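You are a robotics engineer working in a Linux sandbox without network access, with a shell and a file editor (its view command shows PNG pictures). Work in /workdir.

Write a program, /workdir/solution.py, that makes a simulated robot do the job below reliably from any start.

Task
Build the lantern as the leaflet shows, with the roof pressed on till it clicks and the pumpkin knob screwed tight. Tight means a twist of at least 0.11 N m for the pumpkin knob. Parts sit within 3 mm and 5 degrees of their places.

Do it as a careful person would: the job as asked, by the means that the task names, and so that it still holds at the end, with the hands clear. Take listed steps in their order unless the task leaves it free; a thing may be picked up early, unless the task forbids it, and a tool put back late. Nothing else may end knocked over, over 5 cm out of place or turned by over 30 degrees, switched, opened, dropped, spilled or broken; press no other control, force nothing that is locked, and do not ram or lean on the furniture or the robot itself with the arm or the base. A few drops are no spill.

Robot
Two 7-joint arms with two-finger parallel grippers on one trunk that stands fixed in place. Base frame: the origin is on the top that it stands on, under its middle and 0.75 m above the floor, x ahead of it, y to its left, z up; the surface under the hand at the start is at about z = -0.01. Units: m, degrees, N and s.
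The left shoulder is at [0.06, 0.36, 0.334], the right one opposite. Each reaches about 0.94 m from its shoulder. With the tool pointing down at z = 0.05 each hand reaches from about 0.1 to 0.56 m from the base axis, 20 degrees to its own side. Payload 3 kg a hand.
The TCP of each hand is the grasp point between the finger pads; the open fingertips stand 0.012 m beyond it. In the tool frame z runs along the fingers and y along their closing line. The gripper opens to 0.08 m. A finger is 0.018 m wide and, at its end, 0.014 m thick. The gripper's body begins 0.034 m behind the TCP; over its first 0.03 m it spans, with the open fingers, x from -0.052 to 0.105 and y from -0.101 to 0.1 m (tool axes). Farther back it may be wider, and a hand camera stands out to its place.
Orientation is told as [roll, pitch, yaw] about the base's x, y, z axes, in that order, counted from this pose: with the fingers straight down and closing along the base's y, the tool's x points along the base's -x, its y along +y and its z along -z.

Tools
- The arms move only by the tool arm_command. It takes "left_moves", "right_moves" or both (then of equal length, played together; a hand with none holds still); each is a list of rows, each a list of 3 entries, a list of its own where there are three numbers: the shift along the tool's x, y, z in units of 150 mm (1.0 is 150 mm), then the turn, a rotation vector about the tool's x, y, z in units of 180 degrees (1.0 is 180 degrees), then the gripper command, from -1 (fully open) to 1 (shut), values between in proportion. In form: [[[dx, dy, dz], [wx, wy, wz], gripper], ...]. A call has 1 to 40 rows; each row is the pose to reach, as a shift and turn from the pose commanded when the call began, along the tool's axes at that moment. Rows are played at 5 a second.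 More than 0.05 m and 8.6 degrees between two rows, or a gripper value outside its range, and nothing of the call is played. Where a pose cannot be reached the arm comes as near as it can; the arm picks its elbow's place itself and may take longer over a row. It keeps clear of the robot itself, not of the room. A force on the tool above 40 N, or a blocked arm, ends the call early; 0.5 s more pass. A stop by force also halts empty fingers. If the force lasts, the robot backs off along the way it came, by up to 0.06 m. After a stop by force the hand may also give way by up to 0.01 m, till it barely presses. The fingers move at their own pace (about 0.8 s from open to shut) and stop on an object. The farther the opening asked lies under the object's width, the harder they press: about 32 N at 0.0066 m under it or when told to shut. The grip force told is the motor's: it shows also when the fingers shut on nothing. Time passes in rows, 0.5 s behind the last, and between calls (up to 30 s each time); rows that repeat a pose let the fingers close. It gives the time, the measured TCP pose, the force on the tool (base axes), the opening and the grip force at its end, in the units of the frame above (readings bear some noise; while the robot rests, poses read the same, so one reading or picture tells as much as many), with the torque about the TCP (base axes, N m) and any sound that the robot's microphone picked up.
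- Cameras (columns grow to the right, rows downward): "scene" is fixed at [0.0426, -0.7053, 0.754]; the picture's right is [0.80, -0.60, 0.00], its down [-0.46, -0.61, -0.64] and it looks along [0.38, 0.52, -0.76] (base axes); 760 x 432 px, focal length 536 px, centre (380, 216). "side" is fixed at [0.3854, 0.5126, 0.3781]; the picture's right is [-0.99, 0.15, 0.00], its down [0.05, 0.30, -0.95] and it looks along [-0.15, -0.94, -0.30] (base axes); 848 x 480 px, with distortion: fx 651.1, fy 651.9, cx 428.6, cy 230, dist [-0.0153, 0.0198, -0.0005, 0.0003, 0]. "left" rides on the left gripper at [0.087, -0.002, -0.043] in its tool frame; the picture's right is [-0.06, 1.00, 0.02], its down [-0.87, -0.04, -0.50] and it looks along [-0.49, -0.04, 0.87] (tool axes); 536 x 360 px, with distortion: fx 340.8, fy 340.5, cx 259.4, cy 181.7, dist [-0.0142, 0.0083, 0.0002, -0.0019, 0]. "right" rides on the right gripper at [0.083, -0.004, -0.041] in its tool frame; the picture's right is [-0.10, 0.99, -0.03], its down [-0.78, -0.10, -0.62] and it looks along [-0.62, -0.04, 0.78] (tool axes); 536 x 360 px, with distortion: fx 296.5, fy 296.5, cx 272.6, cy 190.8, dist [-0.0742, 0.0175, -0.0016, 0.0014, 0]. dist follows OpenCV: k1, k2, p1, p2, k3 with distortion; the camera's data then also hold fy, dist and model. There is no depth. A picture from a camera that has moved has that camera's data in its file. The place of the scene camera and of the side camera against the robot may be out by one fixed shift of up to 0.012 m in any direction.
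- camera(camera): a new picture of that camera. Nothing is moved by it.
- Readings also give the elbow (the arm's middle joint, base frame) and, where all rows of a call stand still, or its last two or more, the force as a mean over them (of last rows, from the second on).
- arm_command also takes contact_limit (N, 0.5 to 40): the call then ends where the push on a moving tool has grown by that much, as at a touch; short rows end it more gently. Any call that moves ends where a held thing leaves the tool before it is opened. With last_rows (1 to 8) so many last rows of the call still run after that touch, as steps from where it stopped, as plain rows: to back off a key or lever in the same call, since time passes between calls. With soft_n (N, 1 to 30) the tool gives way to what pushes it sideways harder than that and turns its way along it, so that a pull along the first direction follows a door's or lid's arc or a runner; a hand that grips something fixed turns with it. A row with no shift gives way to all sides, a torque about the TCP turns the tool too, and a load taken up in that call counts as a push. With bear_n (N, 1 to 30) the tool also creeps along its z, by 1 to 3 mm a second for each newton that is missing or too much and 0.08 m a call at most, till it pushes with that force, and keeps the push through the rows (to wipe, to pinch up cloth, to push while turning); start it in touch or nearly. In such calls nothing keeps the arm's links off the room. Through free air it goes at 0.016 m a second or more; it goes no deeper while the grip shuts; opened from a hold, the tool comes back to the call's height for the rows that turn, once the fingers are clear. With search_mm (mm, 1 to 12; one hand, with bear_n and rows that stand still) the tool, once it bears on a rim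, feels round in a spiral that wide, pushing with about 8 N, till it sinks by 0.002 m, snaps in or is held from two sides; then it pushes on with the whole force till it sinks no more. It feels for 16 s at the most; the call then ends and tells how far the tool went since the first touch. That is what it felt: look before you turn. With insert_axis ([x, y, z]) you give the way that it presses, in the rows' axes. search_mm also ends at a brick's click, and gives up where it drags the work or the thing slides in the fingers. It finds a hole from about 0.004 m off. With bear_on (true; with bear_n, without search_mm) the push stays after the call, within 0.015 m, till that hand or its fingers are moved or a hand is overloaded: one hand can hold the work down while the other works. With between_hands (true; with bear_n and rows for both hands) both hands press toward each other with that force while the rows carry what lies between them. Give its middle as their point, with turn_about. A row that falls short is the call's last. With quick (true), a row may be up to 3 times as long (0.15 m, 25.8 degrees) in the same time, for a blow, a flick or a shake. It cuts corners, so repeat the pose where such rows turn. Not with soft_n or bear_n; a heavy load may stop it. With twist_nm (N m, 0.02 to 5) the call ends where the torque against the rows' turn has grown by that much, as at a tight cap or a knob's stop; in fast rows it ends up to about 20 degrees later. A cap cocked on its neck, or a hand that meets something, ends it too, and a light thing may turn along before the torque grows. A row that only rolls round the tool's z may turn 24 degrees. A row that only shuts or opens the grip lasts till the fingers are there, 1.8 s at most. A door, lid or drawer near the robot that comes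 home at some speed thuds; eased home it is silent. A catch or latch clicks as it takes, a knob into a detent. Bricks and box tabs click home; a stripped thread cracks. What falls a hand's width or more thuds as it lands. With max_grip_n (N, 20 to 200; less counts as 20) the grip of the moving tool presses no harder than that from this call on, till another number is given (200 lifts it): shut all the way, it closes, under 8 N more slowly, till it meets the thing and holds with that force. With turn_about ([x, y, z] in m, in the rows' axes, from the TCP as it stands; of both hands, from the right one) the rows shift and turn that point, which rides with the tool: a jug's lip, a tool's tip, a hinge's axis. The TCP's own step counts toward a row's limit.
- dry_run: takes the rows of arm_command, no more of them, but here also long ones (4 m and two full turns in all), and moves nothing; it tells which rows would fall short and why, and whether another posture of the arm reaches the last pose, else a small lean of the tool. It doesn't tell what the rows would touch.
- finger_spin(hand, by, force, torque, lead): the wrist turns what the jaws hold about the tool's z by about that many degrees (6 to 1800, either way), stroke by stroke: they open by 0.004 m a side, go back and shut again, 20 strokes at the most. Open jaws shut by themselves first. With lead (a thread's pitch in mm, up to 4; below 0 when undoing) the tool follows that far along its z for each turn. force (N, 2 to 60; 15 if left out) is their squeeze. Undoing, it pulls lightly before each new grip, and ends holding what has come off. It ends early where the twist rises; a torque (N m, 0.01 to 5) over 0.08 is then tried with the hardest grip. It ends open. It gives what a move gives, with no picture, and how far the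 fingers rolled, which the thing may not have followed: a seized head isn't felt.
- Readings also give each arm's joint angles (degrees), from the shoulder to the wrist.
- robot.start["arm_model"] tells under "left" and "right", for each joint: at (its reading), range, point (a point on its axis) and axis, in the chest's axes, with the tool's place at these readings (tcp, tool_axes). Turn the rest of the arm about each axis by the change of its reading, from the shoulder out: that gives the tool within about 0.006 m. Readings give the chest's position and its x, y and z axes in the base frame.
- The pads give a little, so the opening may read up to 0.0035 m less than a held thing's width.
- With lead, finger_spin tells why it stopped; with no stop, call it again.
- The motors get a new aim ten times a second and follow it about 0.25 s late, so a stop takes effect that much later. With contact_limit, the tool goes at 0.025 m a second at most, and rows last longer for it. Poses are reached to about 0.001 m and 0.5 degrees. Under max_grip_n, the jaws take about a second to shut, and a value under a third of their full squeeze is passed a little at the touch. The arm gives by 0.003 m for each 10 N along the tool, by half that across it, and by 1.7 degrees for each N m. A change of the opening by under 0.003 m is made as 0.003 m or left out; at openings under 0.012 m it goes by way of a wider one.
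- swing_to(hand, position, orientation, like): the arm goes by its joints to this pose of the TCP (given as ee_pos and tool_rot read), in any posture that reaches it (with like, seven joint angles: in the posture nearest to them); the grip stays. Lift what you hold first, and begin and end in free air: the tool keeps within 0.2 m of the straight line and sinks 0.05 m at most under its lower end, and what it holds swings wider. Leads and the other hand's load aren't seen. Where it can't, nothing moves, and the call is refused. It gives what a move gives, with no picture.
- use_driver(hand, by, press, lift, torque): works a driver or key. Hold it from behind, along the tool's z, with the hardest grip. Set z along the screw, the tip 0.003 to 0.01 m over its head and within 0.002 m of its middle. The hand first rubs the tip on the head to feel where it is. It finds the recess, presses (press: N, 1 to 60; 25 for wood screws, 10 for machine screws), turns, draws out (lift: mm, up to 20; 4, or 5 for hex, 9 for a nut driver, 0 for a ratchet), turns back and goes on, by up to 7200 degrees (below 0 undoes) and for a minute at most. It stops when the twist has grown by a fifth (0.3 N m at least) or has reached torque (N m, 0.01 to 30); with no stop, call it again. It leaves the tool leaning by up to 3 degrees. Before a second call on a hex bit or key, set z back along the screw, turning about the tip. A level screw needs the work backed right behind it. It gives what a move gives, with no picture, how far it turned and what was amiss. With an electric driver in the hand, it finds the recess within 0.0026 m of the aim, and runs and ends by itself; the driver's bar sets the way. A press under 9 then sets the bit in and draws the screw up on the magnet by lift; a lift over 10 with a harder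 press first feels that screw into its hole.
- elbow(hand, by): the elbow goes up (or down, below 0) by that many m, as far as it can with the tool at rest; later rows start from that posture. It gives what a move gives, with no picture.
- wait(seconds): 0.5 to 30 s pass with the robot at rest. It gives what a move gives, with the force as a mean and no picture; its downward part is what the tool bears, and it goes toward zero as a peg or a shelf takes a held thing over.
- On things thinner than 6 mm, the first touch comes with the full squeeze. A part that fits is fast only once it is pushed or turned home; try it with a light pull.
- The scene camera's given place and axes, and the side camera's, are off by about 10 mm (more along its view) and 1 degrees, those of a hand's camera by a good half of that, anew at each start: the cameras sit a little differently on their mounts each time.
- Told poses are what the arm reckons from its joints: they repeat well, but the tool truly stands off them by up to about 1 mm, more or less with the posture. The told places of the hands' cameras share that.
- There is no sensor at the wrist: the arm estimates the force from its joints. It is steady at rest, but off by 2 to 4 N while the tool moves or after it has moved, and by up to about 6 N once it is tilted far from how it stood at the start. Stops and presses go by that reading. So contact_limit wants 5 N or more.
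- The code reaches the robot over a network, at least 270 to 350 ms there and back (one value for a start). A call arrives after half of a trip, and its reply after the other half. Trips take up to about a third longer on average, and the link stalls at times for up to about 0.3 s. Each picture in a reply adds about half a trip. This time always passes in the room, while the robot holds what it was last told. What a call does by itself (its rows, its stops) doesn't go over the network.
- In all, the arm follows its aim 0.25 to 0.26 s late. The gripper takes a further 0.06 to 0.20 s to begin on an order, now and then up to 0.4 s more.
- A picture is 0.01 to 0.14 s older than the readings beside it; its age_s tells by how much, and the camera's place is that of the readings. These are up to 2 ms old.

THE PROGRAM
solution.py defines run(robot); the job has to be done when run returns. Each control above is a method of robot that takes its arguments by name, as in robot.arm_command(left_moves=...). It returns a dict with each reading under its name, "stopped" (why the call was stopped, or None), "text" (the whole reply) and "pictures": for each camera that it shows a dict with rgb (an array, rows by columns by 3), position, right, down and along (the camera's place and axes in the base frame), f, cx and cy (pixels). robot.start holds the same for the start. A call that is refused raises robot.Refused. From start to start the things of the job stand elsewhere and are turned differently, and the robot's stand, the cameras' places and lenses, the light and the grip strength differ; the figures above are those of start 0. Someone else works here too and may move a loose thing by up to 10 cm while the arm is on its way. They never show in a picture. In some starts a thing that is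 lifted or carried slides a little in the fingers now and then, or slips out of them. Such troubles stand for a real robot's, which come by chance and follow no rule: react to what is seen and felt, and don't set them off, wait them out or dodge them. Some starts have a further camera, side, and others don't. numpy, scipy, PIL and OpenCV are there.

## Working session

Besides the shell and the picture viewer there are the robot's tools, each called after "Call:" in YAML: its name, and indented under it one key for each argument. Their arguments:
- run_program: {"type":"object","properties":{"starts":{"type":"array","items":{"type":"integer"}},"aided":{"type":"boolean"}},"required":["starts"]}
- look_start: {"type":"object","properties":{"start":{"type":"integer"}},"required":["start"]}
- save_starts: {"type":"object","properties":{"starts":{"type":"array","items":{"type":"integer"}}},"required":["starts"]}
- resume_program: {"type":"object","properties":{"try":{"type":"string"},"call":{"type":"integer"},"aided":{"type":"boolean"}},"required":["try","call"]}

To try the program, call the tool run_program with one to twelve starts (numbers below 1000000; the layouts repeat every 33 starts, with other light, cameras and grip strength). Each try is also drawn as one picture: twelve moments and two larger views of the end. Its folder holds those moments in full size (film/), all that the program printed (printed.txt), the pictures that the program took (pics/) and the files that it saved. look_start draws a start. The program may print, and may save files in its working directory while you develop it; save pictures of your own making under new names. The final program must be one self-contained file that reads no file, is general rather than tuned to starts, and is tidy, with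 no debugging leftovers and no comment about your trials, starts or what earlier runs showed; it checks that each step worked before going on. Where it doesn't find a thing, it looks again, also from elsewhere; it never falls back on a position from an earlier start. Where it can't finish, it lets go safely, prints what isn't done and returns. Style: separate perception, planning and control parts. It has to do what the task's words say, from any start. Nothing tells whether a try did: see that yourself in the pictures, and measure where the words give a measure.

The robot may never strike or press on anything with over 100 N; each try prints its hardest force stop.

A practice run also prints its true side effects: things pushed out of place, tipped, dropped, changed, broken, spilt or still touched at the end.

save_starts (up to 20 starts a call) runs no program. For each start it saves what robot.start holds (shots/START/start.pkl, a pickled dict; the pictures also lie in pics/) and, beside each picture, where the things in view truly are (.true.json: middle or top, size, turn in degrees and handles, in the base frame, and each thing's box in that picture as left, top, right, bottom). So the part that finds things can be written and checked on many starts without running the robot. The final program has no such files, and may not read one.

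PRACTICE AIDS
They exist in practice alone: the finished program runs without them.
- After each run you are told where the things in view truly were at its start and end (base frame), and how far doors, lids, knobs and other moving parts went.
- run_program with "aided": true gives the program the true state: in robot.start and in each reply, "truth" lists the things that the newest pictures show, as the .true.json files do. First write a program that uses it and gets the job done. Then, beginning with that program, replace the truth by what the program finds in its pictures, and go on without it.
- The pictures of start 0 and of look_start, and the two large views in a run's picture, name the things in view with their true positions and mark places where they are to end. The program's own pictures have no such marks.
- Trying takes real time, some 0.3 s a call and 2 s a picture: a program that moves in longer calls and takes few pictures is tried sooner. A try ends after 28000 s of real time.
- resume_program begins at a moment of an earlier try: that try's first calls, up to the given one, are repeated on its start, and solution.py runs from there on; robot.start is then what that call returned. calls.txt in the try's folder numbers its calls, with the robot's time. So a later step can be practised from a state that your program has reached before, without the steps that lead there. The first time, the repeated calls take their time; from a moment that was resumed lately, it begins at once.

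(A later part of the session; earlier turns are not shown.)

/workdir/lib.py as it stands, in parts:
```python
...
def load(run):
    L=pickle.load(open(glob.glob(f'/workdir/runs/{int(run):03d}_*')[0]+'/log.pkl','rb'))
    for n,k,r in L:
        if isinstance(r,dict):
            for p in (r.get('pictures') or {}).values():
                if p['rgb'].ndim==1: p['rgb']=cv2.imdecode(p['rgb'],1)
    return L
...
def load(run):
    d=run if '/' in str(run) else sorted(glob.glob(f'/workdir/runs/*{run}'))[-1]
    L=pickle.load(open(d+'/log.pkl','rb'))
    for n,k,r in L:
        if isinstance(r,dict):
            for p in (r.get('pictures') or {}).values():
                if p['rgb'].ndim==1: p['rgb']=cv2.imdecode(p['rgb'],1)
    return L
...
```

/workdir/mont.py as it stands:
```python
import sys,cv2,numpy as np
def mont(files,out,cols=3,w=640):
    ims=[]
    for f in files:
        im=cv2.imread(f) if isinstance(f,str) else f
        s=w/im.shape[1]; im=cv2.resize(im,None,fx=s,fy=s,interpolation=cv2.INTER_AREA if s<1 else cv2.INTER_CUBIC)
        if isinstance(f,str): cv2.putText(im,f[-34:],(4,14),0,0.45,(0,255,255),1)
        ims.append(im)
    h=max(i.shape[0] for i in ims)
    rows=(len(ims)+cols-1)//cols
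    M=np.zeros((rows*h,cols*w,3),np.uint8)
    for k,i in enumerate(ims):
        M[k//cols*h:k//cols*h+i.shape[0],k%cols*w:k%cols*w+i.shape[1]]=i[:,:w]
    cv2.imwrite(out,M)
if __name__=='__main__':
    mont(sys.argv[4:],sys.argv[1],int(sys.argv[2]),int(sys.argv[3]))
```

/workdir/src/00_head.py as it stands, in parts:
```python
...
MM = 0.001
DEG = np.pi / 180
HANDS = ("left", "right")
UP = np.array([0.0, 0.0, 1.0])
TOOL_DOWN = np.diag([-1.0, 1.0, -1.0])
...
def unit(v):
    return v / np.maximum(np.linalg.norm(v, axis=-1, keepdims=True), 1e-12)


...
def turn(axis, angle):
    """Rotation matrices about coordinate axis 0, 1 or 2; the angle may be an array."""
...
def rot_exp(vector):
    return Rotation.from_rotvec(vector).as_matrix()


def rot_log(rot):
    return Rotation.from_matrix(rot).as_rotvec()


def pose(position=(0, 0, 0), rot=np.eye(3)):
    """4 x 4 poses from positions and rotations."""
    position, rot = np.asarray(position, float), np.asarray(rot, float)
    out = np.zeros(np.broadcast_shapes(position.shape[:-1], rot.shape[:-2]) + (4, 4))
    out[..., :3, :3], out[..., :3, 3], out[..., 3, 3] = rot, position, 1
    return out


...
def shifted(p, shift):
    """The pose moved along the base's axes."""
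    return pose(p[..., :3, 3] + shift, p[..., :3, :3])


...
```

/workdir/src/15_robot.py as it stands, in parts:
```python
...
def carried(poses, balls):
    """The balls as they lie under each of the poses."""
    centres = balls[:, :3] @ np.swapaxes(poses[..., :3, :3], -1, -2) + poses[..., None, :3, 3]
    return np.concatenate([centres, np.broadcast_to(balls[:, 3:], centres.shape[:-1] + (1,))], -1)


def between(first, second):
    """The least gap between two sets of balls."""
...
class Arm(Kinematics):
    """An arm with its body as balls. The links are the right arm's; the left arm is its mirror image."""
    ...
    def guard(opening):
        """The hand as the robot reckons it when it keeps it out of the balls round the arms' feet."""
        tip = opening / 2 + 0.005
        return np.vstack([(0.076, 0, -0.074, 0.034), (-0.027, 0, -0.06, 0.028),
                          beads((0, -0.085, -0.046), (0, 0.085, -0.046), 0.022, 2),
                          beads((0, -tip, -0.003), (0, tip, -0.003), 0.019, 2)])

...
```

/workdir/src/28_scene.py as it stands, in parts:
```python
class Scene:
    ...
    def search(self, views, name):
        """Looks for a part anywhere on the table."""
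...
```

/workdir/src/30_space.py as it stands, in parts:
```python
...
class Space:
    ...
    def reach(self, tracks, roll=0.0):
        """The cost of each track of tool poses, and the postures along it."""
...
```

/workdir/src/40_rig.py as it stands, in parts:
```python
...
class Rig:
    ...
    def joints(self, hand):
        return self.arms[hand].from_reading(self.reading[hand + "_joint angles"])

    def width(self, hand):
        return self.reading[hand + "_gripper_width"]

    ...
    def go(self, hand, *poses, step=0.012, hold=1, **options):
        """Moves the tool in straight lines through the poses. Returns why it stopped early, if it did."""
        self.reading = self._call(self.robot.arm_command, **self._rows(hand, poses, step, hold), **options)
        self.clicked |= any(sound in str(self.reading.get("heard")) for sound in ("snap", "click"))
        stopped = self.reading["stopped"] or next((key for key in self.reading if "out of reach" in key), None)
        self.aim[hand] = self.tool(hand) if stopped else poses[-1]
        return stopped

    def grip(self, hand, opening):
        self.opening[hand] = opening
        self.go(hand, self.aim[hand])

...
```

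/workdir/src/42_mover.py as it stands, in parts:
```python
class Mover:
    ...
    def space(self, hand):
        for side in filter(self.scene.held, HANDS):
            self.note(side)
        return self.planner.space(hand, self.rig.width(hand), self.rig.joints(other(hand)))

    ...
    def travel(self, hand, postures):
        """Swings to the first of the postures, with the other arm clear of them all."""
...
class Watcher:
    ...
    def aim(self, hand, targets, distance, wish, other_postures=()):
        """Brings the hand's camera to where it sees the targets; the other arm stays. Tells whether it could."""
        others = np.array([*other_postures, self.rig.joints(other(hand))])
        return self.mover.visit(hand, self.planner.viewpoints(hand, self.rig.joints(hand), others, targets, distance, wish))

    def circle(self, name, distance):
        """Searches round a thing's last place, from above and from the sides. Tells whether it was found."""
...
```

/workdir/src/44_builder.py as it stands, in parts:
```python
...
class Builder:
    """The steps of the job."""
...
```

```bash
cd /workdir && cat src/14_kinematics.py | head -40; cat src/15_robot.py
```

```text
class Kinematics:
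    """One arm. Joint vectors follow its Denavit-Hartenberg table, not the readings."""

    UPPER, FORE, CRANK, WRIST, TOOL = 0.316, 0.384, 0.0825, 0.088, 0.207
    CHAIN = ((0, 0, 0), (0, 0, -90), (0, UPPER, 90), (CRANK, 0, 90),
             (-CRANK, FORE, -90), (0, 0, 90), (WRIST, 0, 90))
    ZERO = np.array([0, 0, 0, 0, 0, 180, 0]) * DEG
    FLANGE = pose((0, 0, TOOL), turn(2, np.pi))

    def __init__(self, hand, start):
        model = start["arm_model"][hand]
        self.shoulder = np.add(start["chest position"], model["point"][0])
        mirror = np.sign(model["axis"][0][2])
        self.signs = np.array([mirror, 1, mirror, -1, mirror, -1, mirror])
        ends = self.from_reading(np.transpose(model["range"]))
        self.low, self.high = ends.min(0), ends.max(0)
        self.links = [pose((a, 0, 0), turn(0, twist * DEG)) @ pose((0, 0, d))
                      for a, d, twist in self.CHAIN]

    def from_reading(self, degrees):
        return np.asarray(degrees) * DEG * self.signs + self.ZERO

    def to_reading(self, q):
        return (q - self.ZERO) * self.signs / DEG

    def frames(self, q):
        """Poses of the seven links and the tool, shaped (..., 8, 4, 4)."""
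        frame, out = pose(self.shoulder), []
        for i, link in enumerate(self.links):
            frame = frame @ link @ pose(rot=turn(2, q[..., i]))
            out.append(frame)
        return np.stack(out + [frame @ self.FLANGE], axis=-3)

    def tool(self, q):
        return self.frames(q)[..., 7, :, :]

    def margin(self, q):
        """The angle left to the nearest joint limit."""
        return np.minimum(q - self.low, self.high - q).min(-1)

def beads(start, end, radius, count):
    """A row of balls (x, y, z, radius)."""
    return np.column_stack([np.linspace(start, end, count), np.full(count, radius)])


def carried(poses, balls):
    """The balls as they lie under each of the poses."""
    centres = balls[:, :3] @ np.swapaxes(poses[..., :3, :3], -1, -2) + poses[..., None, :3, 3]
    return np.concatenate([centres, np.broadcast_to(balls[:, 3:], centres.shape[:-1] + (1,))], -1)


def between(first, second):
    """The least gap between two sets of balls."""
    least, a = np.inf, first[..., :3]
    for some in np.array_split(second, second.shape[-2] // 16 + 1, axis=-2):
        b = np.swapaxes(some[..., :3], -1, -2)
        squares = (a * a).sum(-1)[..., None] + (b * b).sum(-2)[..., None, :] - 2 * a @ b
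        least = np.minimum(least, (np.sqrt(abs(squares)) - first[..., 3:] - some[..., None, :, 3]).min((-1, -2)))
    return least


def ball_depth(balls, eye, directions):
    """How far the rays run from the eye before they meet a ball (inf: never)."""
    centres = balls[:, :3] - eye
    along = directions @ centres.T
    inside = balls[:, 3] ** 2 - (centres ** 2).sum(1) + along ** 2
    entry = along - np.sqrt(inside.clip(0))
    return np.where((inside > 0) & (entry > 0.01), entry, np.inf).min(-1)


def tool_pose(reading, hand):
    rot = Rotation.from_euler("xyz", reading[hand + "_tool_rot"], degrees=True).as_matrix()
    return pose(reading[hand + "_ee_pos"], rot @ TOOL_DOWN)


def camera_pose(picture):
    axes = np.stack([picture["right"], picture["down"], picture["along"]], axis=1)
    return pose(picture["position"], Rotation.from_matrix(axes).as_matrix())


POLE = np.vstack([beads((0, 0, 0.12), (-0.25, 0, 0.9), 0.033, 22),
                  beads((-0.24, -0.04, 0.97), (-0.24, 0.04, 0.97), 0.16, 2)])
POLE_FOOT = Shape(turned(BLACK, [(0.06, 0), (0.047, 0.08)]), block(BLACK, (-0.11, 0.068), (-0.04, 0.04), (0.1, 0.124)))
TRUNK = np.vstack([POLE, beads((0, 0, 0.015), (0, 0, 0.075), 0.06, 3),
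                   beads((0.04, 0, 0.11), (-0.08, 0, 0.11), 0.042, 4)])


class Arm(Kinematics):
    """An arm with its body as balls. The links are the right arm's; the left arm is its mirror image."""

    LINKS = [np.vstack(rows) for rows in (
        [beads((0, -0.075, 0), (0, -0.02, 0), 0.06, 2)],
        [beads((0, 0, 0.02), (0, -0.012, 0.077), 0.065, 2), beads((0, -0.07, 0.03), (0, -0.18, 0), 0.062, 3)],
        [beads((0, 0, -0.1), (0.04, 0.03, -0.04), 0.06, 2), beads((0.08, 0.02, 0), (0.078, 0.058, 0), 0.06, 2)],
        [beads((0, 0, 0.02), (0, 0, 0.06), 0.056, 2), beads((-0.05, 0.04, 0.025), (-0.082, 0.1, 0), 0.06, 2)],
        [beads((0, 0, -0.22), (0, 0.035, -0.18), 0.056, 2), beads((0, 0.075, -0.14), (0, 0.09, -0.05), 0.04, 3),
         beads((0, 0.04, 0), (0, 0.08, 0), 0.053, 2)],
        [beads((0, 0, 0.008), (0.045, 0, 0), 0.053, 2), beads((0.088, 0.035, 0), (0.088, -0.015, 0), 0.05, 2)])]
    LINK_BALLS = sum(map(len, LINKS))
    FOOT = np.vstack([beads((0, 0, -0.22), (0, 0, -0.04), 0.062, 6), beads((0, 0, -0.3), (0, 0, -0.26), 0.072, 2),
                      beads((-0.09, 0, -0.3), (-0.04, 0, -0.3), 0.082, 2)])
    KEEP_OUT = beads((0.005, 0.007, -0.266), (0.005, 0.007, -0.208), 0.092, 2)
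    HAND = np.vstack([beads((-0.008, -0.09, -0.046), (-0.008, 0.09, -0.046), 0.013, 13),
                      beads((0.008, -0.09, -0.046), (0.008, 0.09, -0.046), 0.013, 13),
                      beads((0, -0.078, -0.078), (0, 0.078, -0.078), 0.031, 7),
                      beads((0, 0, -0.105), (0, 0, -0.14), 0.047, 2),
                      beads((0, 0.045, -0.127), (0, 0.068, -0.125), 0.027, 2),
                      beads((-0.042, -0.012, -0.054), (-0.042, 0.012, -0.054), 0.0125, 2),
                      beads((-0.038, 0, -0.068), (-0.038, 0, -0.074), 0.02, 2)])
    ROUGH_HAND = np.vstack([beads((0, -0.06, -0.07), (0, 0.06, -0.07), 0.052, 3),
                            beads((0, -0.03, -0.01), (0, 0.03, -0.01), 0.028, 2),
                            beads((0.05, 0, -0.07), (0.095, 0, -0.055), 0.028, 2),
                            beads((0, 0, -0.13), (0, 0.04, -0.125), 0.05, 2)])

    def __init__(self, hand, start):
        super().__init__(hand, start)
        self.outward = np.sign(self.shoulder[1])
        self.body = [balls * np.where(np.arange(4) == 1 + k % 2, -self.outward, 1) for k, balls in enumerate(self.LINKS)]
        self.bracket = inverse(tool_pose(start, hand)) @ camera_pose(start["pictures"][hand])
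        camera = apply(self.bracket, (0, 0, -0.015))
        self.hand = np.vstack([self.HAND, beads((0.04, 0, -0.08), camera, 0.012, 4), beads(camera, camera, 0.023, 1)])
        self.foot = carried(pose(self.shoulder), self.FOOT)
        self.keep_out = carried(pose(self.shoulder), self.KEEP_OUT)
        self.plate = block(BLACK, (-0.16, 0.095), (-0.095, 0.095), (-MM, 0)).skin(0.008) + self.shoulder * (1, 1, 0)

    def gripper(self, opening):
        """The balls of the hand and its fingers, in the tool's frame."""
        tip, root = opening / 2 + 0.007, opening / 2 + 0.013
        return np.vstack([self.hand] + [rows for side in (-1, 1) for rows in (
            beads((0, side * tip, 0.003), (0, side * tip, -0.007), 0.0095, 2),
            beads((0, side * root, -0.018), (0, side * root, -0.03), 0.014, 2))])

    @staticmethod
    def guard(opening):
        """The hand as the robot reckons it when it keeps it out of the balls round the arms' feet."""
        tip = opening / 2 + 0.005
        return np.vstack([(0.076, 0, -0.074, 0.034), (-0.027, 0, -0.06, 0.028),
                          beads((0, -0.085, -0.046), (0, 0.085, -0.046), 0.022, 2),
                          beads((0, -tip, -0.003), (0, tip, -0.003), 0.019, 2)])

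    def balls(self, q, hand=ROUGH_HAND):
        """The balls of the moving links from the shoulder out, then those given for the hand."""
        frames = self.frames(q)
        return np.concatenate([carried(frames[..., i, :, :], balls) for i, balls in enumerate(self.body)]
                              + [carried(frames[..., 7, :, :], hand)], axis=-2)
```

```bash
cd /workdir && ls exp; cat exp/res.py exp/x3.py; grep -h dry_run runs/037_start43/printed.txt | head -2; grep -l dry_run exp/*; sed -n 40,98p src/14_kinematics.py | grep -A1 'def '
```

```text
base.py
dev.py
e1.py
e2.py
e3.py
fit2.py
k1.py
k4.py
quiet.py
res.py
s1.py
s2.py
swingtest.py
x1.py
x2.py
x3.py

def restore(sc,st):
    sc.belief=Belief(st['poses'],st['parents'],st['cov']); sc.stances,sc.homes=dict(st['stances']),dict(st['homes']); c=st['clutter']; sc.clutter=np.pad(c,((0,0),(0,4-c.shape[1]))); sc.serial=itertools.count(10000)
    sc.mapped=len(c)>0; sc.missing=list(st.get('missing',[])); sc.fallen=set(st.get('fallen',[])); sc.held_width=st.get('held_width',WIDTHS[(sc.belief.children('grip')+['knob'])[0]])
def resumed(robot,d,call):
    L=pickle.load(open(f'/workdir/runs/{d}/log.pkl','rb')); F,S=pickle.load(open(f'/workdir/runs/{d}/fits.pkl','rb'))
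    robot.start={**L[0][2],**{k:v for k,v in robot.wait(seconds=.5).items() if k.endswith('_width')}}; SPY.log[0]=('start',{},robot.start); B=Builder(robot); B.rig.rest(); B.rig.aim={h:B.rig.tool(h) for h in HANDS}
    st=[s for s in S if s[0]<=call][-1][2]; restore(B.scene,st); B.done=st['done']; B.fast=st.get('fast',set())
    for h in filter(B.scene.held,HANDS): B.rig.opening[h]=0
    return B
def T(name):
    t=[t for t in SPY.camera(camera='scene').get('truth',[])+SPY.camera(camera='left').get('truth',[]) if t['name']==name]; print('TRUTH',t[:1]); return t[0] if t else None
def _run(robot):
    for d,call,name in (('027_start28',262,'green pane'),('026_start19',308,'orange pane'),('026_start21',185,'purple pane')):
        L=pickle.load(open(f'/workdir/runs/{d}/log.pkl','rb')); r=[r for c,_,r in L[:call+1] if isinstance(r,dict) and 'left_ee_pos' in r][-1]
        if np.linalg.norm(np.subtract(r['left_ee_pos'],robot.wait(seconds=.5)['left_ee_pos']))<.01: break
    print(d); B=resumed(robot,d,call); B.scene.lose(name)
    all(map(B.mount,[n for n in SEATS if n not in B.done][:1])); B.retire(); print(B.done)
  #73 dry_run right {'right hand would fall short': "row 5 (row 5: the arm would meet the robot's body; short by 0.005 m and 0.0 degrees; no clear posture reaches the last pose from here; it does with the tool turned by [9.0, 11.0, -3.0] degrees about the base axes)"}
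  #80 dry_run right {'right hand would fall short': "row 5 (row 5: the arm would meet the robot's body; short by 0.01 m and 0.0 degrees; no clear posture reaches the last pose from here; it does with the tool turned by [6.0, -7.0, -12.0] degrees about the base axes)"}
exp/dev.py
exp/k1.py
    def solve(self, tools, step=4 * DEG):
        """All postures for the tool poses, sampled over the last joint: (pose index, joints)."""
--
    def follow(self, q, tools, ease=0):
        """The postures nearest to q that reach the tool poses, and whether they do.
--
    def untwisted(self, q, tools):
        """Other postures for the same tool poses, with the elbow as upright as it goes."""
```

```bash
cd /workdir && cat exp/k1.py exp/k4.py; cat k3.py; grep -l 'probe' runs/*/ -r --include=*.txt | head; ls runs/*/*.pkl | grep -v 'log.pkl\|fits.pkl'
```

```text
import pickle,re
DEBUG=lambda *a: None
def run(robot):
    b=Builder(robot); rig=b.rig; rng=np.random.default_rng(int(abs(robot.start['pictures']['left']['position'][0])*1e6)); D=[]
    for hand in HANDS:
        tool = rig.aim[hand]; rig.go(hand, shifted(tool, max(0.42 - tool[2, 3], 0) * UP), step=0.03)
    foot=np.array([.06,-.36,0])
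    def probe(h,poses,op):
        here=rig.aim[h]; ax=here[:3,:3]
        rows=[[(((p[:3,3]-here[:3,3])@ax)/.15).tolist(),(rot_log(ax.T@p[:3,:3])/np.pi).tolist(),1-op/.04] for p in poses]
        try: r=robot.dry_run(**{h+'_moves':rows})
        except robot.Refused as e: return -1,str(e)
        t=[v for k,v in r.items() if 'fall short' in k]
        if not t: return len(rows),''
        return int(re.search(r'row (\d+)',t[0])[1])-1,t[0]
    def line(h,bear,z,R,op):
        rad=turn(2,bear)[:,0]; at=lambda r: pose(foot+r*rad+z*UP,R)
        rs=np.arange(.25,.04,-.01); k,t=probe(h,[at(r) for r in rs],op)
        if 0<k<len(rs):
            r2=np.r_[.25,rs[k-1]+.02,rs[k-1]+.002-np.arange(15)*.001]; k2,t=probe(h,[at(r) for r in r2],op)
            if 2<k2<len(r2): D.append((h,at(r2[k2]+.0005),op,t,rig.joints(h),rig.joints(other(h)))); return
        D.append((h,None,op,t,k,None))
    def goto(h,T):
        c,P=b.planner.space(h,.08).reach(T[None,None])
        if np.isfinite(c[0]): b.mover.travel(h,P[0]); return True
    for h,bears in(('left',(60,85)),('right',(-80,-40,0,40,80))):
      for bear in bears:
        for cam in (0,1):
            yaw=bear*DEG+np.pi*(cam==0)
            try:
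                if not goto(h,pose(foot+.33*turn(2,bear*DEG)[:,0]+.36*UP,turn(2,yaw+(0 if h=='left' or cam else rng.choice([-.4,.4])))@TOOL_DOWN)): print('no',h,bear,cam); continue
            except Setback as e: print(e); continue
            for i in range(50 if h=='left' else 28):
                tilt=rng.uniform(0,50)*DEG if cam==0 else rng.uniform(35,75)*DEG
                be=(bear+rng.uniform(-20,20))*DEG; dy=rng.normal(0,25)*DEG
                R=turn(2,be+dy)@turn(1,tilt)@turn(0,rng.normal(0,5)*DEG)@turn(2,np.pi*(cam==0))@TOOL_DOWN
                line(h,be,rng.uniform(0,.06) if rng.random()<.8 else rng.uniform(.06,.15),R,rng.choice([.04,.054]))
    pickle.dump(D,open('D.pkl','wb')); print(len(D))

import pickle,re
DEBUG=lambda *a: None
def run(robot):
    b=Builder(robot); rig=b.rig
    for hand in HANDS:
        tool = rig.aim[hand]; rig.go(hand, shifted(tool, max(0.42 - tool[2, 3], 0) * UP), step=0.03)
    b.watcher.survey(); lv=b.scene.level(); print('level',lv)
    for h in HANDS:
        rig.grip(h,.044); arm=rig.arms[h]
        for tilt in (0,45,55,65,72):
            P=table_grid([(.05,-.75),(.5,.3)],.03,lv+.045).reshape(-1,1,3); T=pose(P,turn(2,np.arange(12)*30*DEG)@turn(1,tilt*DEG)@TOOL_DOWN).reshape(-1,4,4)
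            sp=b.planner.space(h,.044); sp.level=-1; room=sp.hand_room(shifted(T,-.035*UP)); T=T[np.argsort(-room+np.random.rand(len(T))*1e-3)[:150]]
            c,Q=b.planner._reach(h,sp,[shifted(T,.06*UP),T,shifted(T,-.03*UP)]); k=c.argmin()
            if not np.isfinite(c[k]): print('none',h,tilt); continue
            try: b.mover.travel(h,Q[k])
            except Setback as e: print(e); continue
            rig.go(h,T[k]); s=rig.go(h,shifted(T[k],-.04*UP),step=.0012,contact_limit=7,hold=0)
            print(h,tilt,'z %.1f'%((rig.tool(h)[2,3]-lv)/MM),rig.force(h),np.array(rig.reading[h+'_torque'])@rig.tool(h)[:3,:3],bool(s),rig.tool(h)[2,0].round(2))
            if tilt==55:
                o=other(h); y=rig.tool(h)[:3,1]
                if b.watcher.aim(o,apply(rig.tool(h),[(0,0,-.02),(-.03,0,-.03)]),.3,lambda out:8*(1-abs(out@y))): rig.rest(); cv2.imwrite(h+'.png',rig.picture(o)['rgb'][...,::-1])
            rig.go(h,shifted(T[k],.06*UP))
from lib import *
from scipy.optimize import least_squares
G,A=pickle.load(open('/tmp/G.pkl','rb')); S=pickle.load(open('shots/0/start.pkl','rb')); arms={h:Arm(h,S) for h in HANDS}
T=np.array([d[1] for d in G]); T[:,:2,3]-=(.06,-.36); op=np.array([d[2] for d in G]); rng=np.random.default_rng(0)
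h=sys.argv[1]; m=A[:,0]==0 if h=='left' else (A[:,0]==1)&(A[:,2]<.17)
def hand(x): return np.array([(x[0],0,x[1],x[2]),(x[3],0,x[4],x[5]),(0,x[6],x[7],x[8]),(0,-x[6],x[7],x[8]),(0,x[9],x[10],x[11]),(0,-x[9],x[10],x[11]),(0,0,x[12],x[13])])
x0=np.r_[-.03,-.06,.025, .09,-.055,.025, .075,-.065,.03, .047,0,.012, -.2,.05]
f0=np.array([(0,0,.05,.09),(0,0,.11,.09),(0,0,.2,.08),(-.05,0,.05,.09)])
best=[]
for it in range(12):
    p0=np.r_[x0,f0.ravel()]
    def f(x): return np.r_[between(carried(T[m],hand(x)),x[14:].reshape(-1,4)),(x-p0)*.03]
    r=least_squares(f,p0+rng.normal(0,.006,len(p0))*(it>0),loss='cauchy',f_scale=.003,max_nfev=60); r=least_squares(f,r.x,loss='cauchy',f_scale=.001,max_nfev=60); best.append((r.cost,r.x))
best.sort(key=lambda b:b[0])
for c,x in best[:2]:
    e=f(x)[:m.sum()]/MM; print(c,np.percentile(e,[5,25,50,75,90,95]).round(1),[np.median(e[op[m]==o]) for o in(.04,.054)]); print(hand(x).round(3).tolist()); print(x[14:].reshape(-1,4).round(3).tolist())
    b=carried(T[m],hand(x)); k=x[14:].reshape(-1,4); g=np.linalg.norm(b[:,:,None,:3]-k[:,:3],axis=-1)-b[:,:,None,3]-k[:,3]
    i,j=np.unravel_index(g.reshape(len(g),-1).argmin(1),g.shape[1:])
    print([(int(a),int(c),int(((i==a)&(j==c)).sum())) for a,c in sorted(set(zip(i,j)))])
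runs/014_start0/dry.pkl
runs/023_start0/D.pkl
runs/023_start6/D.pkl
```

```bash
cd /workdir && cat > exp/k5.py <<'E'

import pickle,re,time
DEBUG=lambda *a: None
def run(robot):
    b=Builder(robot); rig=b.rig; rng=np.random.default_rng(int(abs(robot.start['pictures']['left']['position'][0])*1e6)); D=[]; t0=time.time()
    for hand in HANDS:
        tool = rig.aim[hand]; rig.go(hand, shifted(tool, max(0.42 - tool[2, 3], 0) * UP), step=0.03)
    def probe(h,poses,op):
        here=rig.aim[h]; ax=here[:3,:3]
        rows=[[(((p[:3,3]-here[:3,3])@ax)/.15).tolist(),(rot_log(ax.T@p[:3,:3])/np.pi).tolist(),1-op/.04] for p in poses]
        try: r=robot.dry_run(**{h+'_moves':rows})
        except robot.Refused as e: return -1,str(e)
        t=[v for k,v in r.items() if 'fall short' in k]
        if not t: return len(rows),''
        return int(re.search(r'row (\d+)',t[0])[1])-1,t[0]
    def line(h,bear,z,R,op):
        foot=rig.arms[h].shoulder*(1,1,0); rad=turn(2,bear)[:,0]; at=lambda r: pose(foot+r*rad+z*UP,R)
        rs=np.arange(.24,.06,-.01); k,t=probe(h,[at(r) for r in np.r_[rs,.24]],op)
        if 0<k<len(rs):
            r2=np.r_[.24,rs[k-1]+.02,rs[k-1]+.002-np.arange(14)*.001,.24]; k2,t=probe(h,[at(r) for r in r2],op)
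            if 2<k2<len(r2)-1: D.append((h,at(r2[k2]+.0005),op,rig.width(h),t,rig.joints(h))); return
        D.append((h,None,op,rig.width(h),t,k))
    for c in range(36):
        h='left' if c>=32 else 'right'; arm=rig.arms[h]; foot=arm.shoulder*(1,1,0); real=rng.choice([0,0,.026,.043,.054,.08]); rig.grip(h,real)
        for _ in range(50):
            bear=rng.uniform(-125,125)*DEG
            L=turn(2,rng.normal(0,45)*DEG); R0=L@turn(1,rng.uniform(10,65)*DEG)@turn(2,rng.choice([0,np.pi,np.pi,rng.uniform(-np.pi,np.pi)]))@TOOL_DOWN
            cost,P=b.planner.space(h,.08).reach(pose(foot+.26*turn(2,bear)[:,0]+.36*UP,turn(2,bear)@R0)[None,None])
            if np.isfinite(cost[0]):
                try: b.mover.travel(h,P[0]); break
                except Setback as e: pass
        for i in range(10):
            be=bear+rng.uniform(-20,20)*DEG
            line(h,be,rng.uniform(0,.07) if rng.random()<.8 else rng.uniform(.07,.2),turn(2,be)@rot_exp(rng.normal(0,12*DEG,3))@R0,real if rng.random()<.7 else rng.uniform(0,.08))
        if time.time()-t0>1500: break
    pickle.dump(D,open('D.pkl','wb')); print(len(D),sum(d[1] is not None for d in D),time.time()-t0)
E
./mk exp/k5.py
```

```text
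(no output)
```

Call:
run_program:
  starts: [0,1,2,3,4]
  aided: true

```text
start 0: the program ran to its end; ended at 505 s after 795 calls; force stops 0; side effects: none; picture: runs/038_start0/film.png
truly, at the start (base frame, m): lantern frame middle [0.293, -0.24, 0.036], turned -95.0 degrees; battery candle middle [0.054, -0.24, 0.026], turned -137.0 degrees; orange pane middle [0.349, 0.002, 0.035], turned 125.0 degrees; green pane middle [0.273, -0.05, 0.035], turned -55.0 degrees; purple pane middle [0.236, -0.076, 0.035], turned -55.0 degrees; yellow pane middle [0.315, -0.021, 0.035], turned 125.0 degrees; lantern roof middle [0.233, -0.436, 0.021], turned -85.0 degrees; pumpkin knob middle [0.328, -0.361, 0.005], turned -142.0 degrees; lantern leaflet middle [0.586, -0.286, 0.123], turned -97.0 degrees; thumb knob middle [0.406, 0.062, 0.01], turned 81.0 degrees; pane holder middle [0.294, -0.036, -0.001], turned -55.0 degrees; green spider leg middle [0.375, 0.139, 0.023], turned -95.0 degrees; sweet dish middle [0.481, 0.188, 0.005], turned 85.0 degrees; green spider leg middle [0.333, 0.142, 0.023], turned -95.0 degrees
truly, at the end (base frame, m): lantern frame middle [0.293, -0.24, 0.036], turned -95.0 degrees; battery candle middle [0.054, -0.24, 0.026], turned -137.0 degrees; orange pane middle [0.349, 0.002, 0.035], turned 125.0 degrees; green pane middle [0.273, -0.05, 0.035], turned -55.0 degrees; purple pane middle [0.236, -0.076, 0.035], turned -55.0 degrees; yellow pane middle [0.315, -0.021, 0.035], turned 125.0 degrees; lantern roof middle [0.233, -0.436, 0.021], turned -85.0 degrees; pumpkin knob middle [0.328, -0.361, 0.005], turned -142.0 degrees; skeleton arm middle [0.173, -0.581, 0.086], turned -95.0 degrees; skeleton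 arm middle [0.217, -0.584, 0.086], turned -95.0 degrees; skeleton leg middle [0.094, -0.602, 0.035], turned -95.0 degrees; skeleton leg middle [0.098, -0.554, 0.035], turned -95.0 degrees; limb holder middle [0.172, -0.585, 0.025], turned -95.0 degrees; stone tomb middle [0.132, -0.764, 0.08], turned -114.0 degrees; skull middle [-0.005, -0.546, 0.013], turned -72.0 degrees; vertebra middle [-0.05, -0.64, -0.004], turned -135.0 degrees
360 305 355.94827461242676

start 1: the program ran to its end; ended at 501 s after 762 calls; force stops 0; side effects: none; picture: runs/038_start1/film.png
truly, at the start (base frame, m): lantern frame middle [0.362, -0.481, 0.042], turned -85.0 degrees; battery candle middle [0.449, -0.59, 0.031], turned -3.0 degrees; orange pane middle [0.308, -0.336, 0.04], turned 81.0 degrees; green pane middle [0.403, -0.351, 0.04], turned 81.0 degrees; purple pane middle [0.444, -0.357, 0.04], turned -99.0 degrees; yellow pane middle [0.353, -0.343, 0.04], turned -99.0 degrees; lantern roof middle [0.182, -0.625, 0.027], turned -23.0 degrees; pumpkin knob middle [0.45, -0.464, 0.01], turned 179.0 degrees; spider leaflet middle [0.618, 0.122, 0.128], turned -86.0 degrees; pane holder middle [0.378, -0.347, 0.005], turned -99.0 degrees; sweet dish middle [0.472, -0.059, 0.01], turned 94.0 degrees; lantern leaflet middle [0.632, -0.407, 0.128], turned -92.0 degrees; thumb knob middle [0.43, -0.143, 0.015], turned 96.0 degrees; green spider leg middle [0.373, -0.109, 0.028], turned -86.0 degrees; skeleton arm middle [0.329, -0.847, 0.091], turned -86.0 degrees; skeleton arm middle [0.285, -0.85, 0.091], turned -86.0 degrees
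truly, at the end (base frame, m): lantern frame middle [0.362, -0.481, 0.042], turned -85.0 degrees; battery candle middle [0.449, -0.59, 0.031], turned -3.0 degrees; orange pane middle [0.308, -0.336, 0.04], turned 81.0 degrees; green pane middle [0.403, -0.351, 0.04], turned 81.0 degrees; purple pane middle [0.444, -0.357, 0.04], turned -99.0 degrees; yellow pane middle [0.353, -0.343, 0.04], turned -99.0 degrees; lantern roof middle [0.182, -0.625, 0.027], turned -23.0 degrees; pumpkin knob middle [0.45, -0.464, 0.01], turned 179.0 degrees; green leg holder middle [0.308, -0.085, 0.008], turned -86.0 degrees
360 252 340.90760040283203

start 2: the program ran to its end; ended at 487 s after 764 calls; force stops 0; side effects: none; picture: runs/038_start2/film.png
truly, at the start (base frame, m): lantern frame middle [0.328, -0.143, 0.039], turned -30.0 degrees; battery candle middle [0.143, -0.075, 0.028], turned 46.0 degrees; orange pane middle [0.27, 0.025, 0.037], turned 84.0 degrees; green pane middle [0.366, 0.015, 0.037], turned 84.0 degrees; purple pane middle [0.407, 0.01, 0.037], turned -96.0 degrees; yellow pane middle [0.316, 0.02, 0.037], turned -96.0 degrees; lantern roof middle [0.332, -0.311, 0.024], turned -100.0 degrees; pumpkin knob middle [0.176, -0.197, 0.007], turned 163.0 degrees; lantern leaflet middle [0.593, -0.085, 0.125], turned -77.0 degrees; skeleton arm middle [0.316, -0.529, 0.088], turned -84.0 degrees; skeleton leaflet middle [0.527, -0.667, 0.125], turned -79.0 degrees; thumb knob middle [0.417, 0.125, 0.012], turned 98.0 degrees; limb holder middle [0.272, -0.537, 0.028], turned -84.0 degrees; pane holder middle [0.341, 0.018, 0.002], turned -96.0 degrees; sweet dish middle [0.435, 0.253, 0.007], turned 97.0 degrees; green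 spider leg middle [0.337, 0.211, 0.025], turned -84.0 degrees
truly, at the end (base frame, m): lantern frame middle [0.328, -0.143, 0.039], turned -30.0 degrees; battery candle middle [0.143, -0.075, 0.028], turned 46.0 degrees; orange pane middle [0.27, 0.025, 0.037], turned 84.0 degrees; green pane middle [0.366, 0.015, 0.037], turned 84.0 degrees; purple pane middle [0.407, 0.01, 0.037], turned -96.0 degrees; yellow pane middle [0.316, 0.02, 0.037], turned -96.0 degrees; lantern roof middle [0.332, -0.311, 0.024], turned -100.0 degrees; pumpkin knob middle [0.176, -0.197, 0.007], turned 163.0 degrees; skeleton arm middle [0.316, -0.529, 0.088], turned -84.0 degrees; skeleton leg middle [0.194, -0.521, 0.037], turned -84.0 degrees; limb holder middle [0.272, -0.537, 0.028], turned -84.0 degrees; skull middle [0.108, -0.506, 0.016], turned -113.0 degrees; skeleton leaflet middle [0.527, -0.667, 0.125], turned -79.0 degrees; stone tomb middle [0.245, -0.749, 0.082], turned -105.0 degrees; vertebra middle [0.141, -0.666, -0.002], turned -134.0 degrees
360 250 332.254522562027

start 3: the program ran to its end; ended at 468 s after 761 calls; force stops 0; side effects: none; picture: runs/038_start3/film.png
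truly, at the start (base frame, m): lantern frame middle [0.296, -0.17, 0.04], turned 77.0 degrees; battery candle middle [0.126, -0.217, 0.029], turned 129.0 degrees; orange pane middle [0.374, -0.391, 0.038], turned 94.0 degrees; green pane middle [0.237, -0.401, 0.038], turned -86.0 degrees; purple pane middle [0.333, -0.394, 0.038], turned 94.0 degrees; yellow pane middle [0.283, -0.398, 0.038], turned -86.0 degrees; lantern roof middle [0.244, -0.01, 0.025], turned 94.0 degrees; pumpkin knob middle [0.156, -0.127, 0.008], turned 156.0 degrees; skeleton arm middle [0.191, -0.557, 0.089], turned -96.0 degrees; skeleton leaflet middle [0.397, -0.75, 0.126], turned -46.0 degrees; pane holder middle [0.308, -0.396, 0.003], turned -86.0 degrees; skeleton arm middle [0.147, -0.553, 0.089], turned -96.0 degrees; lantern leaflet middle [0.541, -0.267, 0.126], turned -91.0 degrees; limb holder middle [0.146, -0.556, 0.029], turned -96.0 degrees; thumb knob middle [0.421, 0.07, 0.013], turned 35.0 degrees; skeleton leg middle [0.072, -0.524, 0.038], turned -96.0 degrees
truly, at the end (base frame, m): lantern frame middle [0.296, -0.17, 0.04], turned 77.0 degrees; battery candle middle [0.126, -0.217, 0.029], turned 129.0 degrees; orange pane middle [0.374, -0.391, 0.038], turned 94.0 degrees; green pane middle [0.237, -0.401, 0.038], turned -86.0 degrees; purple pane middle [0.333, -0.394, 0.038], turned 94.0 degrees; yellow pane middle [0.283, -0.398, 0.038], turned -86.0 degrees; lantern roof middle [0.244, -0.01, 0.025], turned 94.0 degrees; pumpkin knob middle [0.156, -0.127, 0.008], turned 156.0 degrees; skeleton arm middle [0.191, -0.557, 0.089], turned -96.0 degrees; skeleton arm middle [0.147, -0.553, 0.089], turned -96.0 degrees; limb holder middle [0.146, -0.556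, 0.029], turned -96.0 degrees; pane holder middle [0.308, -0.396, 0.003], turned -86.0 degrees; skeleton leg middle [0.072, -0.524, 0.038], turned -96.0 degrees; skeleton leg middle [0.067, -0.572, 0.038], turned -96.0 degrees; spider body middle [0.381, 0.424, 0.019], turned -114.0 degrees; skeleton leaflet middle [0.397, -0.75, 0.126], turned -46.0 degrees
360 263 335.7985830307007

start 4: the program ran to its end; ended at 505 s after 786 calls; force stops 0; side effects: none; picture: runs/038_start4/film.png
truly, at the start (base frame, m): lantern frame middle [0.303, -0.341, 0.041], turned 154.0 degrees; battery candle middle [0.123, -0.211, 0.03], turned -148.0 degrees; orange pane middle [0.38, -0.154, 0.039], turned 64.0 degrees; green pane middle [0.297, -0.114, 0.039], turned -116.0 degrees; purple pane middle [0.255, -0.094, 0.039], turned -116.0 degrees; yellow pane middle [0.342, -0.136, 0.039], turned 64.0 degrees; lantern roof middle [0.319, -0.567, 0.026], turned -111.0 degrees; pumpkin knob middle [0.117, -0.459, 0.009], turned 154.0 degrees; lantern leaflet middle [0.537, -0.37, 0.127], turned -90.0 degrees; skeleton arm middle [0.179, -0.692, 0.09], turned -96.0 degrees; thumb knob middle [0.463, -0.077, 0.014], turned 128.0 degrees; skeleton arm middle [0.136, -0.688, 0.09], turned -96.0 degrees; skeleton leaflet middle [0.361, -0.863, 0.127], turned -121.0 degrees; limb holder middle [0.135, -0.691, 0.03], turned -96.0 degrees; sweet dish middle [0.456, 0.093, 0.009], turned 94.0 degrees; green spider leg middle [0.355, 0.027, 0.027], turned -96.0 degrees
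truly, at the end (base frame, m): lantern frame middle [0.303, -0.341, 0.041], turned 154.0 degrees; battery candle middle [0.123, -0.211, 0.03], turned -148.0 degrees; orange pane middle [0.38, -0.154, 0.039], turned 64.0 degrees; green pane middle [0.297, -0.114, 0.039], turned -116.0 degrees; purple pane middle [0.255, -0.094, 0.039], turned -116.0 degrees; yellow pane middle [0.342, -0.136, 0.039], turned 64.0 degrees; lantern roof middle [0.319, -0.567, 0.026], turned -111.0 degrees; pumpkin knob middle [0.117, -0.459, 0.009], turned 154.0 degrees; skeleton arm middle [0.136, -0.688, 0.09], turned -96.0 degrees; skeleton arm middle [0.179, -0.692, 0.09], turned -96.0 degrees; skeleton leg middle [0.061, -0.659, 0.039], turned -96.0 degrees; skeleton leg middle [0.056, -0.707, 0.039], turned -96.0 degrees; limb holder middle [0.135, -0.691, 0.03], turned -96.0 degrees; skull middle [-0.057, -0.622, 0.018], turned -94.0 degrees; stone tomb middle [0.023, -0.848, 0.084], turned -107.0 degrees; vertebra middle [-0.058, -0.835, 0.0], turned -135.0 degrees
360 259 357.2731053829193
```

```bash
cd /workdir && ./mk exp/dev.py; cat runs/038_*/printed.txt | cut -c1-200
```

```text
360 305 355.94827461242676
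360 252 340.90760040283203
360 250 332.254522562027
360 263 335.7985830307007
360 259 357.2731053829193
```

```bash
cd /workdir && cat > g0.py <<'E'
from lib import *
import re,collections
D=sum((pickle.load(open(f,'rb')) for f in glob.glob('runs/038_*/D.pkl')),[])
why=lambda t:(re.search(r'\(row \d+: ([^;]*)',t) or [0,t[:30]])[1]
S=pickle.load(open('shots/0/start.pkl','rb')); arms={h:Arm(h,S) for h in HANDS}
G=[d for d in D if d[1] is not None and "robot's body" in why(d[4])]
T=np.array([shifted(d[1],-arms[d[0]].shoulder*(1,1,0)) for d in G]); op=np.array([d[2] for d in G]); real=np.array([d[3] for d in G]); left=np.array([d[0]=='left' for d in G])
if __name__=='__main__':
    print(collections.Counter((d[1] is not None,why(d[4])) for d in D).most_common(12))
    e=np.array([between(carried(d[1],Arm.guard(d[2])),arms[d[0]].keep_out) for d in G])/MM
    print(len(G),np.percentile(e,[1,5,25,50,75,90,95]).round(1))
    r=np.hypot(*T[:,:2,3].T); im=np.full((700,1400,3),255,np.uint8)
    for k,o in enumerate((op,real)):
        for ri,z,oi in zip(r,T[:,2,3],o): cv2.circle(im,(int(k*700+(ri-.06)*3800),int(690-z*3400)),3,(int(255*(1-oi/.08)),int(200-abs(oi-.04)*5000),int(255*oi/.08)),-1)
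        for x in (.1,.12,.14,.16): cv2.line(im,(int(k*700+(x-.06)*3800),0),(int(k*700+(x-.06)*3800),700),(180,180,180))
    cv2.imwrite('v/a.png',im)
E
python3 g0.py
```

```text
[((True, "the arm would meet the robot's body"), 1011), ((False, "the arm would meet the robot's body"), 195), ((False, ''), 152), ((True, 'joint 4, 7 at its end (1 is at the shoulder)'), 121), ((True, 'joint 4 at its end (1 is at the shoulder)'), 111), ((False, 'joint 2, 4 at its end (1 is at the shoulder)'), 53), ((True, 'joint 2, 4 at its end (1 is at the shoulder)'), 51), ((True, 'joint 1, 4 at its end (1 is at the shoulder)'), 30), ((False, 'joint 4, 7 at its end (1 is at the shoulder)'), 26), ((False, 'joint 1, 4 at its end (1 is at the shoulder)'), 21), ((False, 'joint 4 at its end (1 is at the shoulder)'), 14), ((False, 'joint 1, 7 at its end (1 is at the shoulder)'), 4)]
1011 [-17.3  -9.2  -0.1   2.6  11.6  40.4  56.2]
```

View /workdir/v/a.png

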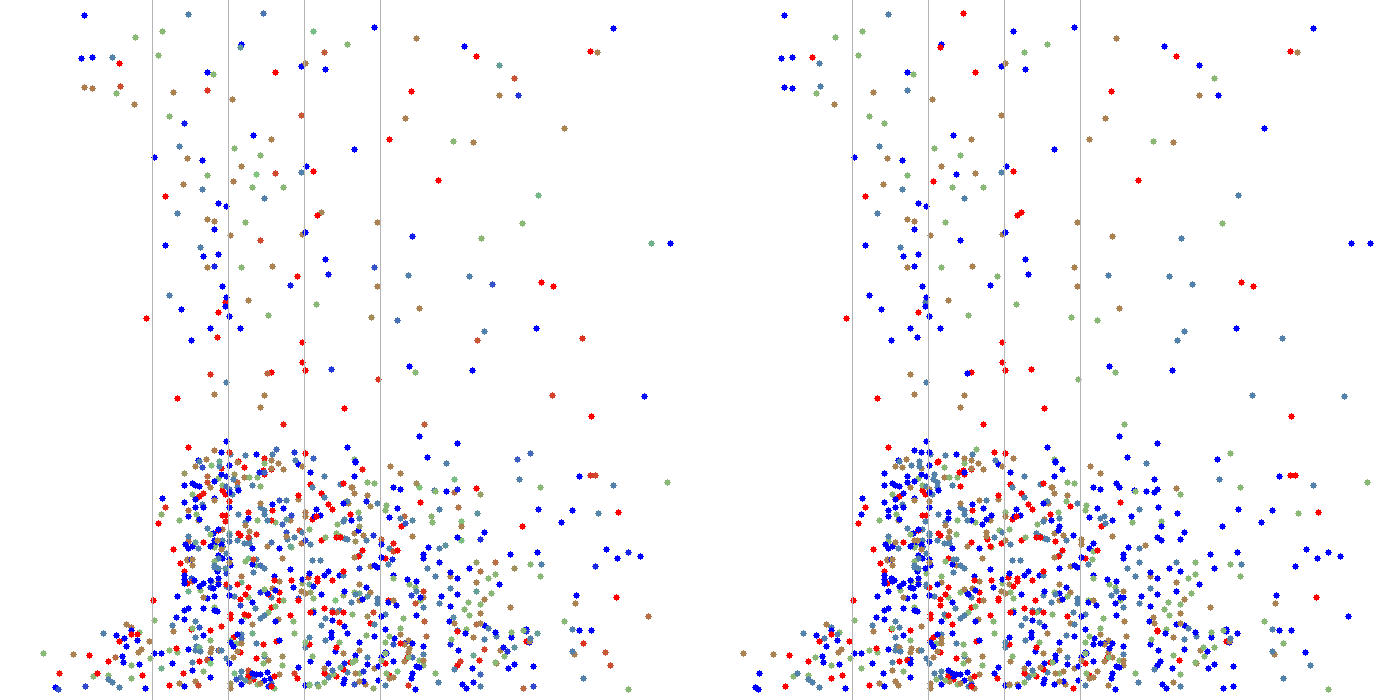

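```bash
cd /workdir && cat > g1.py <<'E'
from g0 import *
from scipy.optimize import least_squares
o={'row':op,'real':real,'max':np.maximum(op,real),'none':op*0+.043}[sys.argv[1]]; m=~left; Tm=T[m]; o=o[m]; N=m.sum(); rng=np.random.default_rng(1)
R=Tm[:,:3,:3]; P=Tm[:,:3,3]
def model(H,side,K,jac=False):
    c=np.einsum('nij,nmj->nmi',R,H[None,:,:3]+o[:,None,None]/2*side[None,:,None]*np.array([0,1,0]))+P[:,None]
    d=c[:,:,None]-K[:,:3]; g=np.linalg.norm(d,axis=-1)-H[:,3,None]-K[:,3]
    i,j=np.unravel_index(g.reshape(N,-1).argmin(1),g.shape[1:]); n=np.arange(N); e=g[n,i,j]
    if not jac: return e,i,j
    u=unit(d[n,i,j]); J=np.zeros((N,len(H)+len(K),4)); J[n,i,:3]=np.einsum('ni,nij->nj',u,R); J[n,i,3]=-1; J[n,len(H)+j,:3]=-u; J[n,len(H)+j,3]=-1
    return e,J.reshape(N,-1)
def cost(e): return (np.log1p((e/.0008)**2)*np.where(e<0,1.5,1)).sum()
def solve(H,side,K,its=(4,4,3,3,2,2,1.5,1,1,1,.8,.8)):
    for s in its:
        e,J=model(H,side,K,True); w=np.where(e<0,1.5,1)/(1+(e/(s*MM))**2)
        x=-np.linalg.solve(J.T@(J*w[:,None])+.03*np.eye(J.shape[1]),J.T@(w*e)).reshape(-1,4); H=H+x[:len(H)]; K=K+x[len(H):]
    return cost(model(H,side,K)[0])+25*(len(H)+len(K)),H,side,K
H=Arm.guard(0); side=np.array([0,0,0,0,-1,1]); K=carried(pose((0,0,.334)),Arm.KEEP_OUT)
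best=solve(H,side,K); t0=time.time()
while time.time()-t0<float(os.environ.get('S',100)):
    _,H,side,K=best; e,i,j=model(H,side,K); a=rng.random()
    if a<.3: k=i[rng.choice(np.flatnonzero(e>.002))]; H=np.vstack([H,H[k]+np.r_[rng.normal(0,rng.choice([.005,.015,.04]),3),-.003]]); side=np.r_[side,side[k]*(rng.random()<.6)]
    elif a<.6: k=j[rng.choice(np.flatnonzero(e>.002))]; v=rng.normal(0,rng.choice([.01,.03]),3); K=np.vstack([K,K[k]+np.r_[v,-np.hypot(*v[:2])*rng.uniform(.3,1)]])
    elif a<.7 and len(H)>3: k=rng.integers(len(H)); H=np.delete(H,k,0); side=np.delete(side,k)
    elif a<.8 and len(K)>1: K=np.delete(K,rng.integers(len(K)),0)
    else: H=H+rng.normal(0,.002,H.shape); K=K+rng.normal(0,.003,K.shape)
    r=solve(H,side,K)
    if r[0]<best[0]: best=r
c,H,side,K=best; e,i,j=model(H,side,K); print(sys.argv[1],round(c),np.percentile(e/MM,[1,5,25,50,75,85,90,95]).round(1))
print([(np.round(h/MM).astype(int).tolist(),int(s),int((i==k).sum())) for k,(h,s) in enumerate(zip(H,side))]); print([(np.round(h/MM).astype(int).tolist(),int((j==k).sum())) for k,h in enumerate(K)])
pickle.dump(best,open(f'/tmp/g1_{sys.argv[1]}.pkl','wb'))
E
W=900 S=100 ./par g1.py row real none max
```

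```text
row 2222 [-19.6  -8.4  -0.5   0.2   1.2   2.3   3.6  12.9]
[([107, 12, -67, 4], 0, 41), ([-22, 2, -70, 44], 0, 49), ([12, -92, -44, 12], 0, 50), ([-11, 91, -41, 10], 0, 76), ([0, -8, 5, 15], -1, 126), ([-1, 8, 5, 15], 1, 170), ([-7, -84, -48, 20], 0, 47), ([1, 78, -55, 29], 0, 77), ([92, -10, -54, 10], 0, 60), ([-125, -58, -189, 48], 0, 59), ([107, -11, -69, 6], 0, 38), ([-110, -4, -193, 64], 0, 24), ([97, 12, -53, 5], 0, 56)]
[([5, 6, 63, 91], 304), ([-69, 2, 90, 91], 83), ([-71, -2, 56, 87], 61), ([5, 6, 129, 91], 213), ([5, -1, 333, 88], 66), ([6, 7, 99, 91], 118), ([74, 33, 299, 29], 28)]
real 2124 [-16.8  -2.9  -0.3   0.2   1.    1.8   3.3  17.1]
[([108, 12, -68, 5], 0, 36), ([-44, 12, -53, 16], 0, 46), ([-10, -90, -46, 15], 0, 45), ([-8, 88, -45, 17], 0, 102), ([-23, -17, 23, -11], -1, 60), ([-11, 14, 14, 2], 1, 102), ([7, -85, -49, 21], 0, 56), ([7, -13, 12, 6], -1, 67), ([8, 84, -49, 21], 0, 41), ([-226, -114, -81, -10], 0, 51), ([6, 12, 9, 9], 1, 56), ([-11, 15, 21, -5], 0, 21), ([-2, 80, -71, 28], 0, 13), ([99, -13, -48, 2], 0, 52), ([105, -11, -68, 8], 0, 40), ([-54, -16, -47, 4], 0, 23), ([96, 11, -53, 7], 0, 62)]
[([5, 7, 103, 89], 95), ([5, 6, 130, 89], 255), ([-69, 2, 90, 90], 80), ([58, 17, 48, 37], 28), ([-70, 2, 56, 89], 67), ([45, -50, 46, 23], 25), ([78, -7, 41, 17], 19), ([5, 6, 80, 90], 179), ([10, -45, 46, 40], 20), ([-35, -31, 246, 49], 23), ([-48, -47, 293, 39], 14), ([52, -23, 47, 35], 31), ([29, 48, 52, 43], 37)]
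none 2287 [-13.5  -4.   -0.3   0.2   1.3   3.    5.6  11.8]
[([108, 13, -68, 34], 0, 40), ([-42, -15, -53, 47], 0, 25), ([9, -88, -45, 46], 0, 59), ([-8, 88, -46, 46], 0, 106), ([19, -41, 52, -12], -1, 29), ([-60, 74, 71, -44], 1, 23), ([-91, -80, 66, -37], -1, 23), ([-9, -89, -46, 46], 0, 45), ([28, -29, 50, -3], 1, 39), ([7, 84, -48, 50], 0, 49), ([-32, -1, 58, -15], 1, 38), ([90, -8, -55, 42], 0, 67), ([-97, 49, 77, -39], 0, 28), ([102, -9, -70, 41], 0, 41), ([99, 13, -53, 34], 0, 57), ([-24, 63, 76, -38], 1, 22), ([-88, -23, 89, -42], -1, 17), ([-48, 14, -48, 40], 0, 47), ([35, 32, 54, -20], 1, 18), ([-4, 87, -75, 51], 0, 13), ([-176, -79, 91, -33], -1, 15), ([-205, -47, 80, -24], 0, 24), ([-89, -16, 95, -39], 0, 22), ([-180, 0, 138, -12], 0, 13), ([-100, -165, 108, -28], 0, 13)]
[([5, 6, 53, 60], 191), ([5, 6, 129, 60], 260), ([-68, 2, 91, 60], 103), ([-71, 0, 58, 58], 81), ([6, 6, 86, 60], 196), ([-39, 7, 268, 62], 27), ([-11, 19, -26, 50], 15)]
max 2225 [-18.7  -8.8  -0.5   0.2   1.2   2.3   3.9  16.2]
[([107, 12, -67, 13], 0, 42), ([-52, 16, -45, 12], 0, 31), ([11, -91, -45, 21], 0, 46), ([-10, 90, -42, 20], 0, 79), ([-1, 7, 3, 25], 1, 176), ([-7, -84, -49, 30], 0, 48), ([1, 78, -55, 38], 0, 76), ([-1, -7, 5, 24], -1, 135), ([93, -10, -53, 18], 0, 61), ([105, -10, -70, 16], 0, 37), ([-115, -46, -205, 77], 0, 72), ([98, 12, -52, 12], 0, 52), ([-27, -10, -64, 43], 0, 18)]
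[([6, 7, 98, 82], 117), ([-69, 2, 89, 83], 84), ([5, 6, 128, 82], 224), ([-70, 2, 56, 82], 62), ([-1, -1, 340, 81], 76), ([5, 6, 65, 82], 310)]
```

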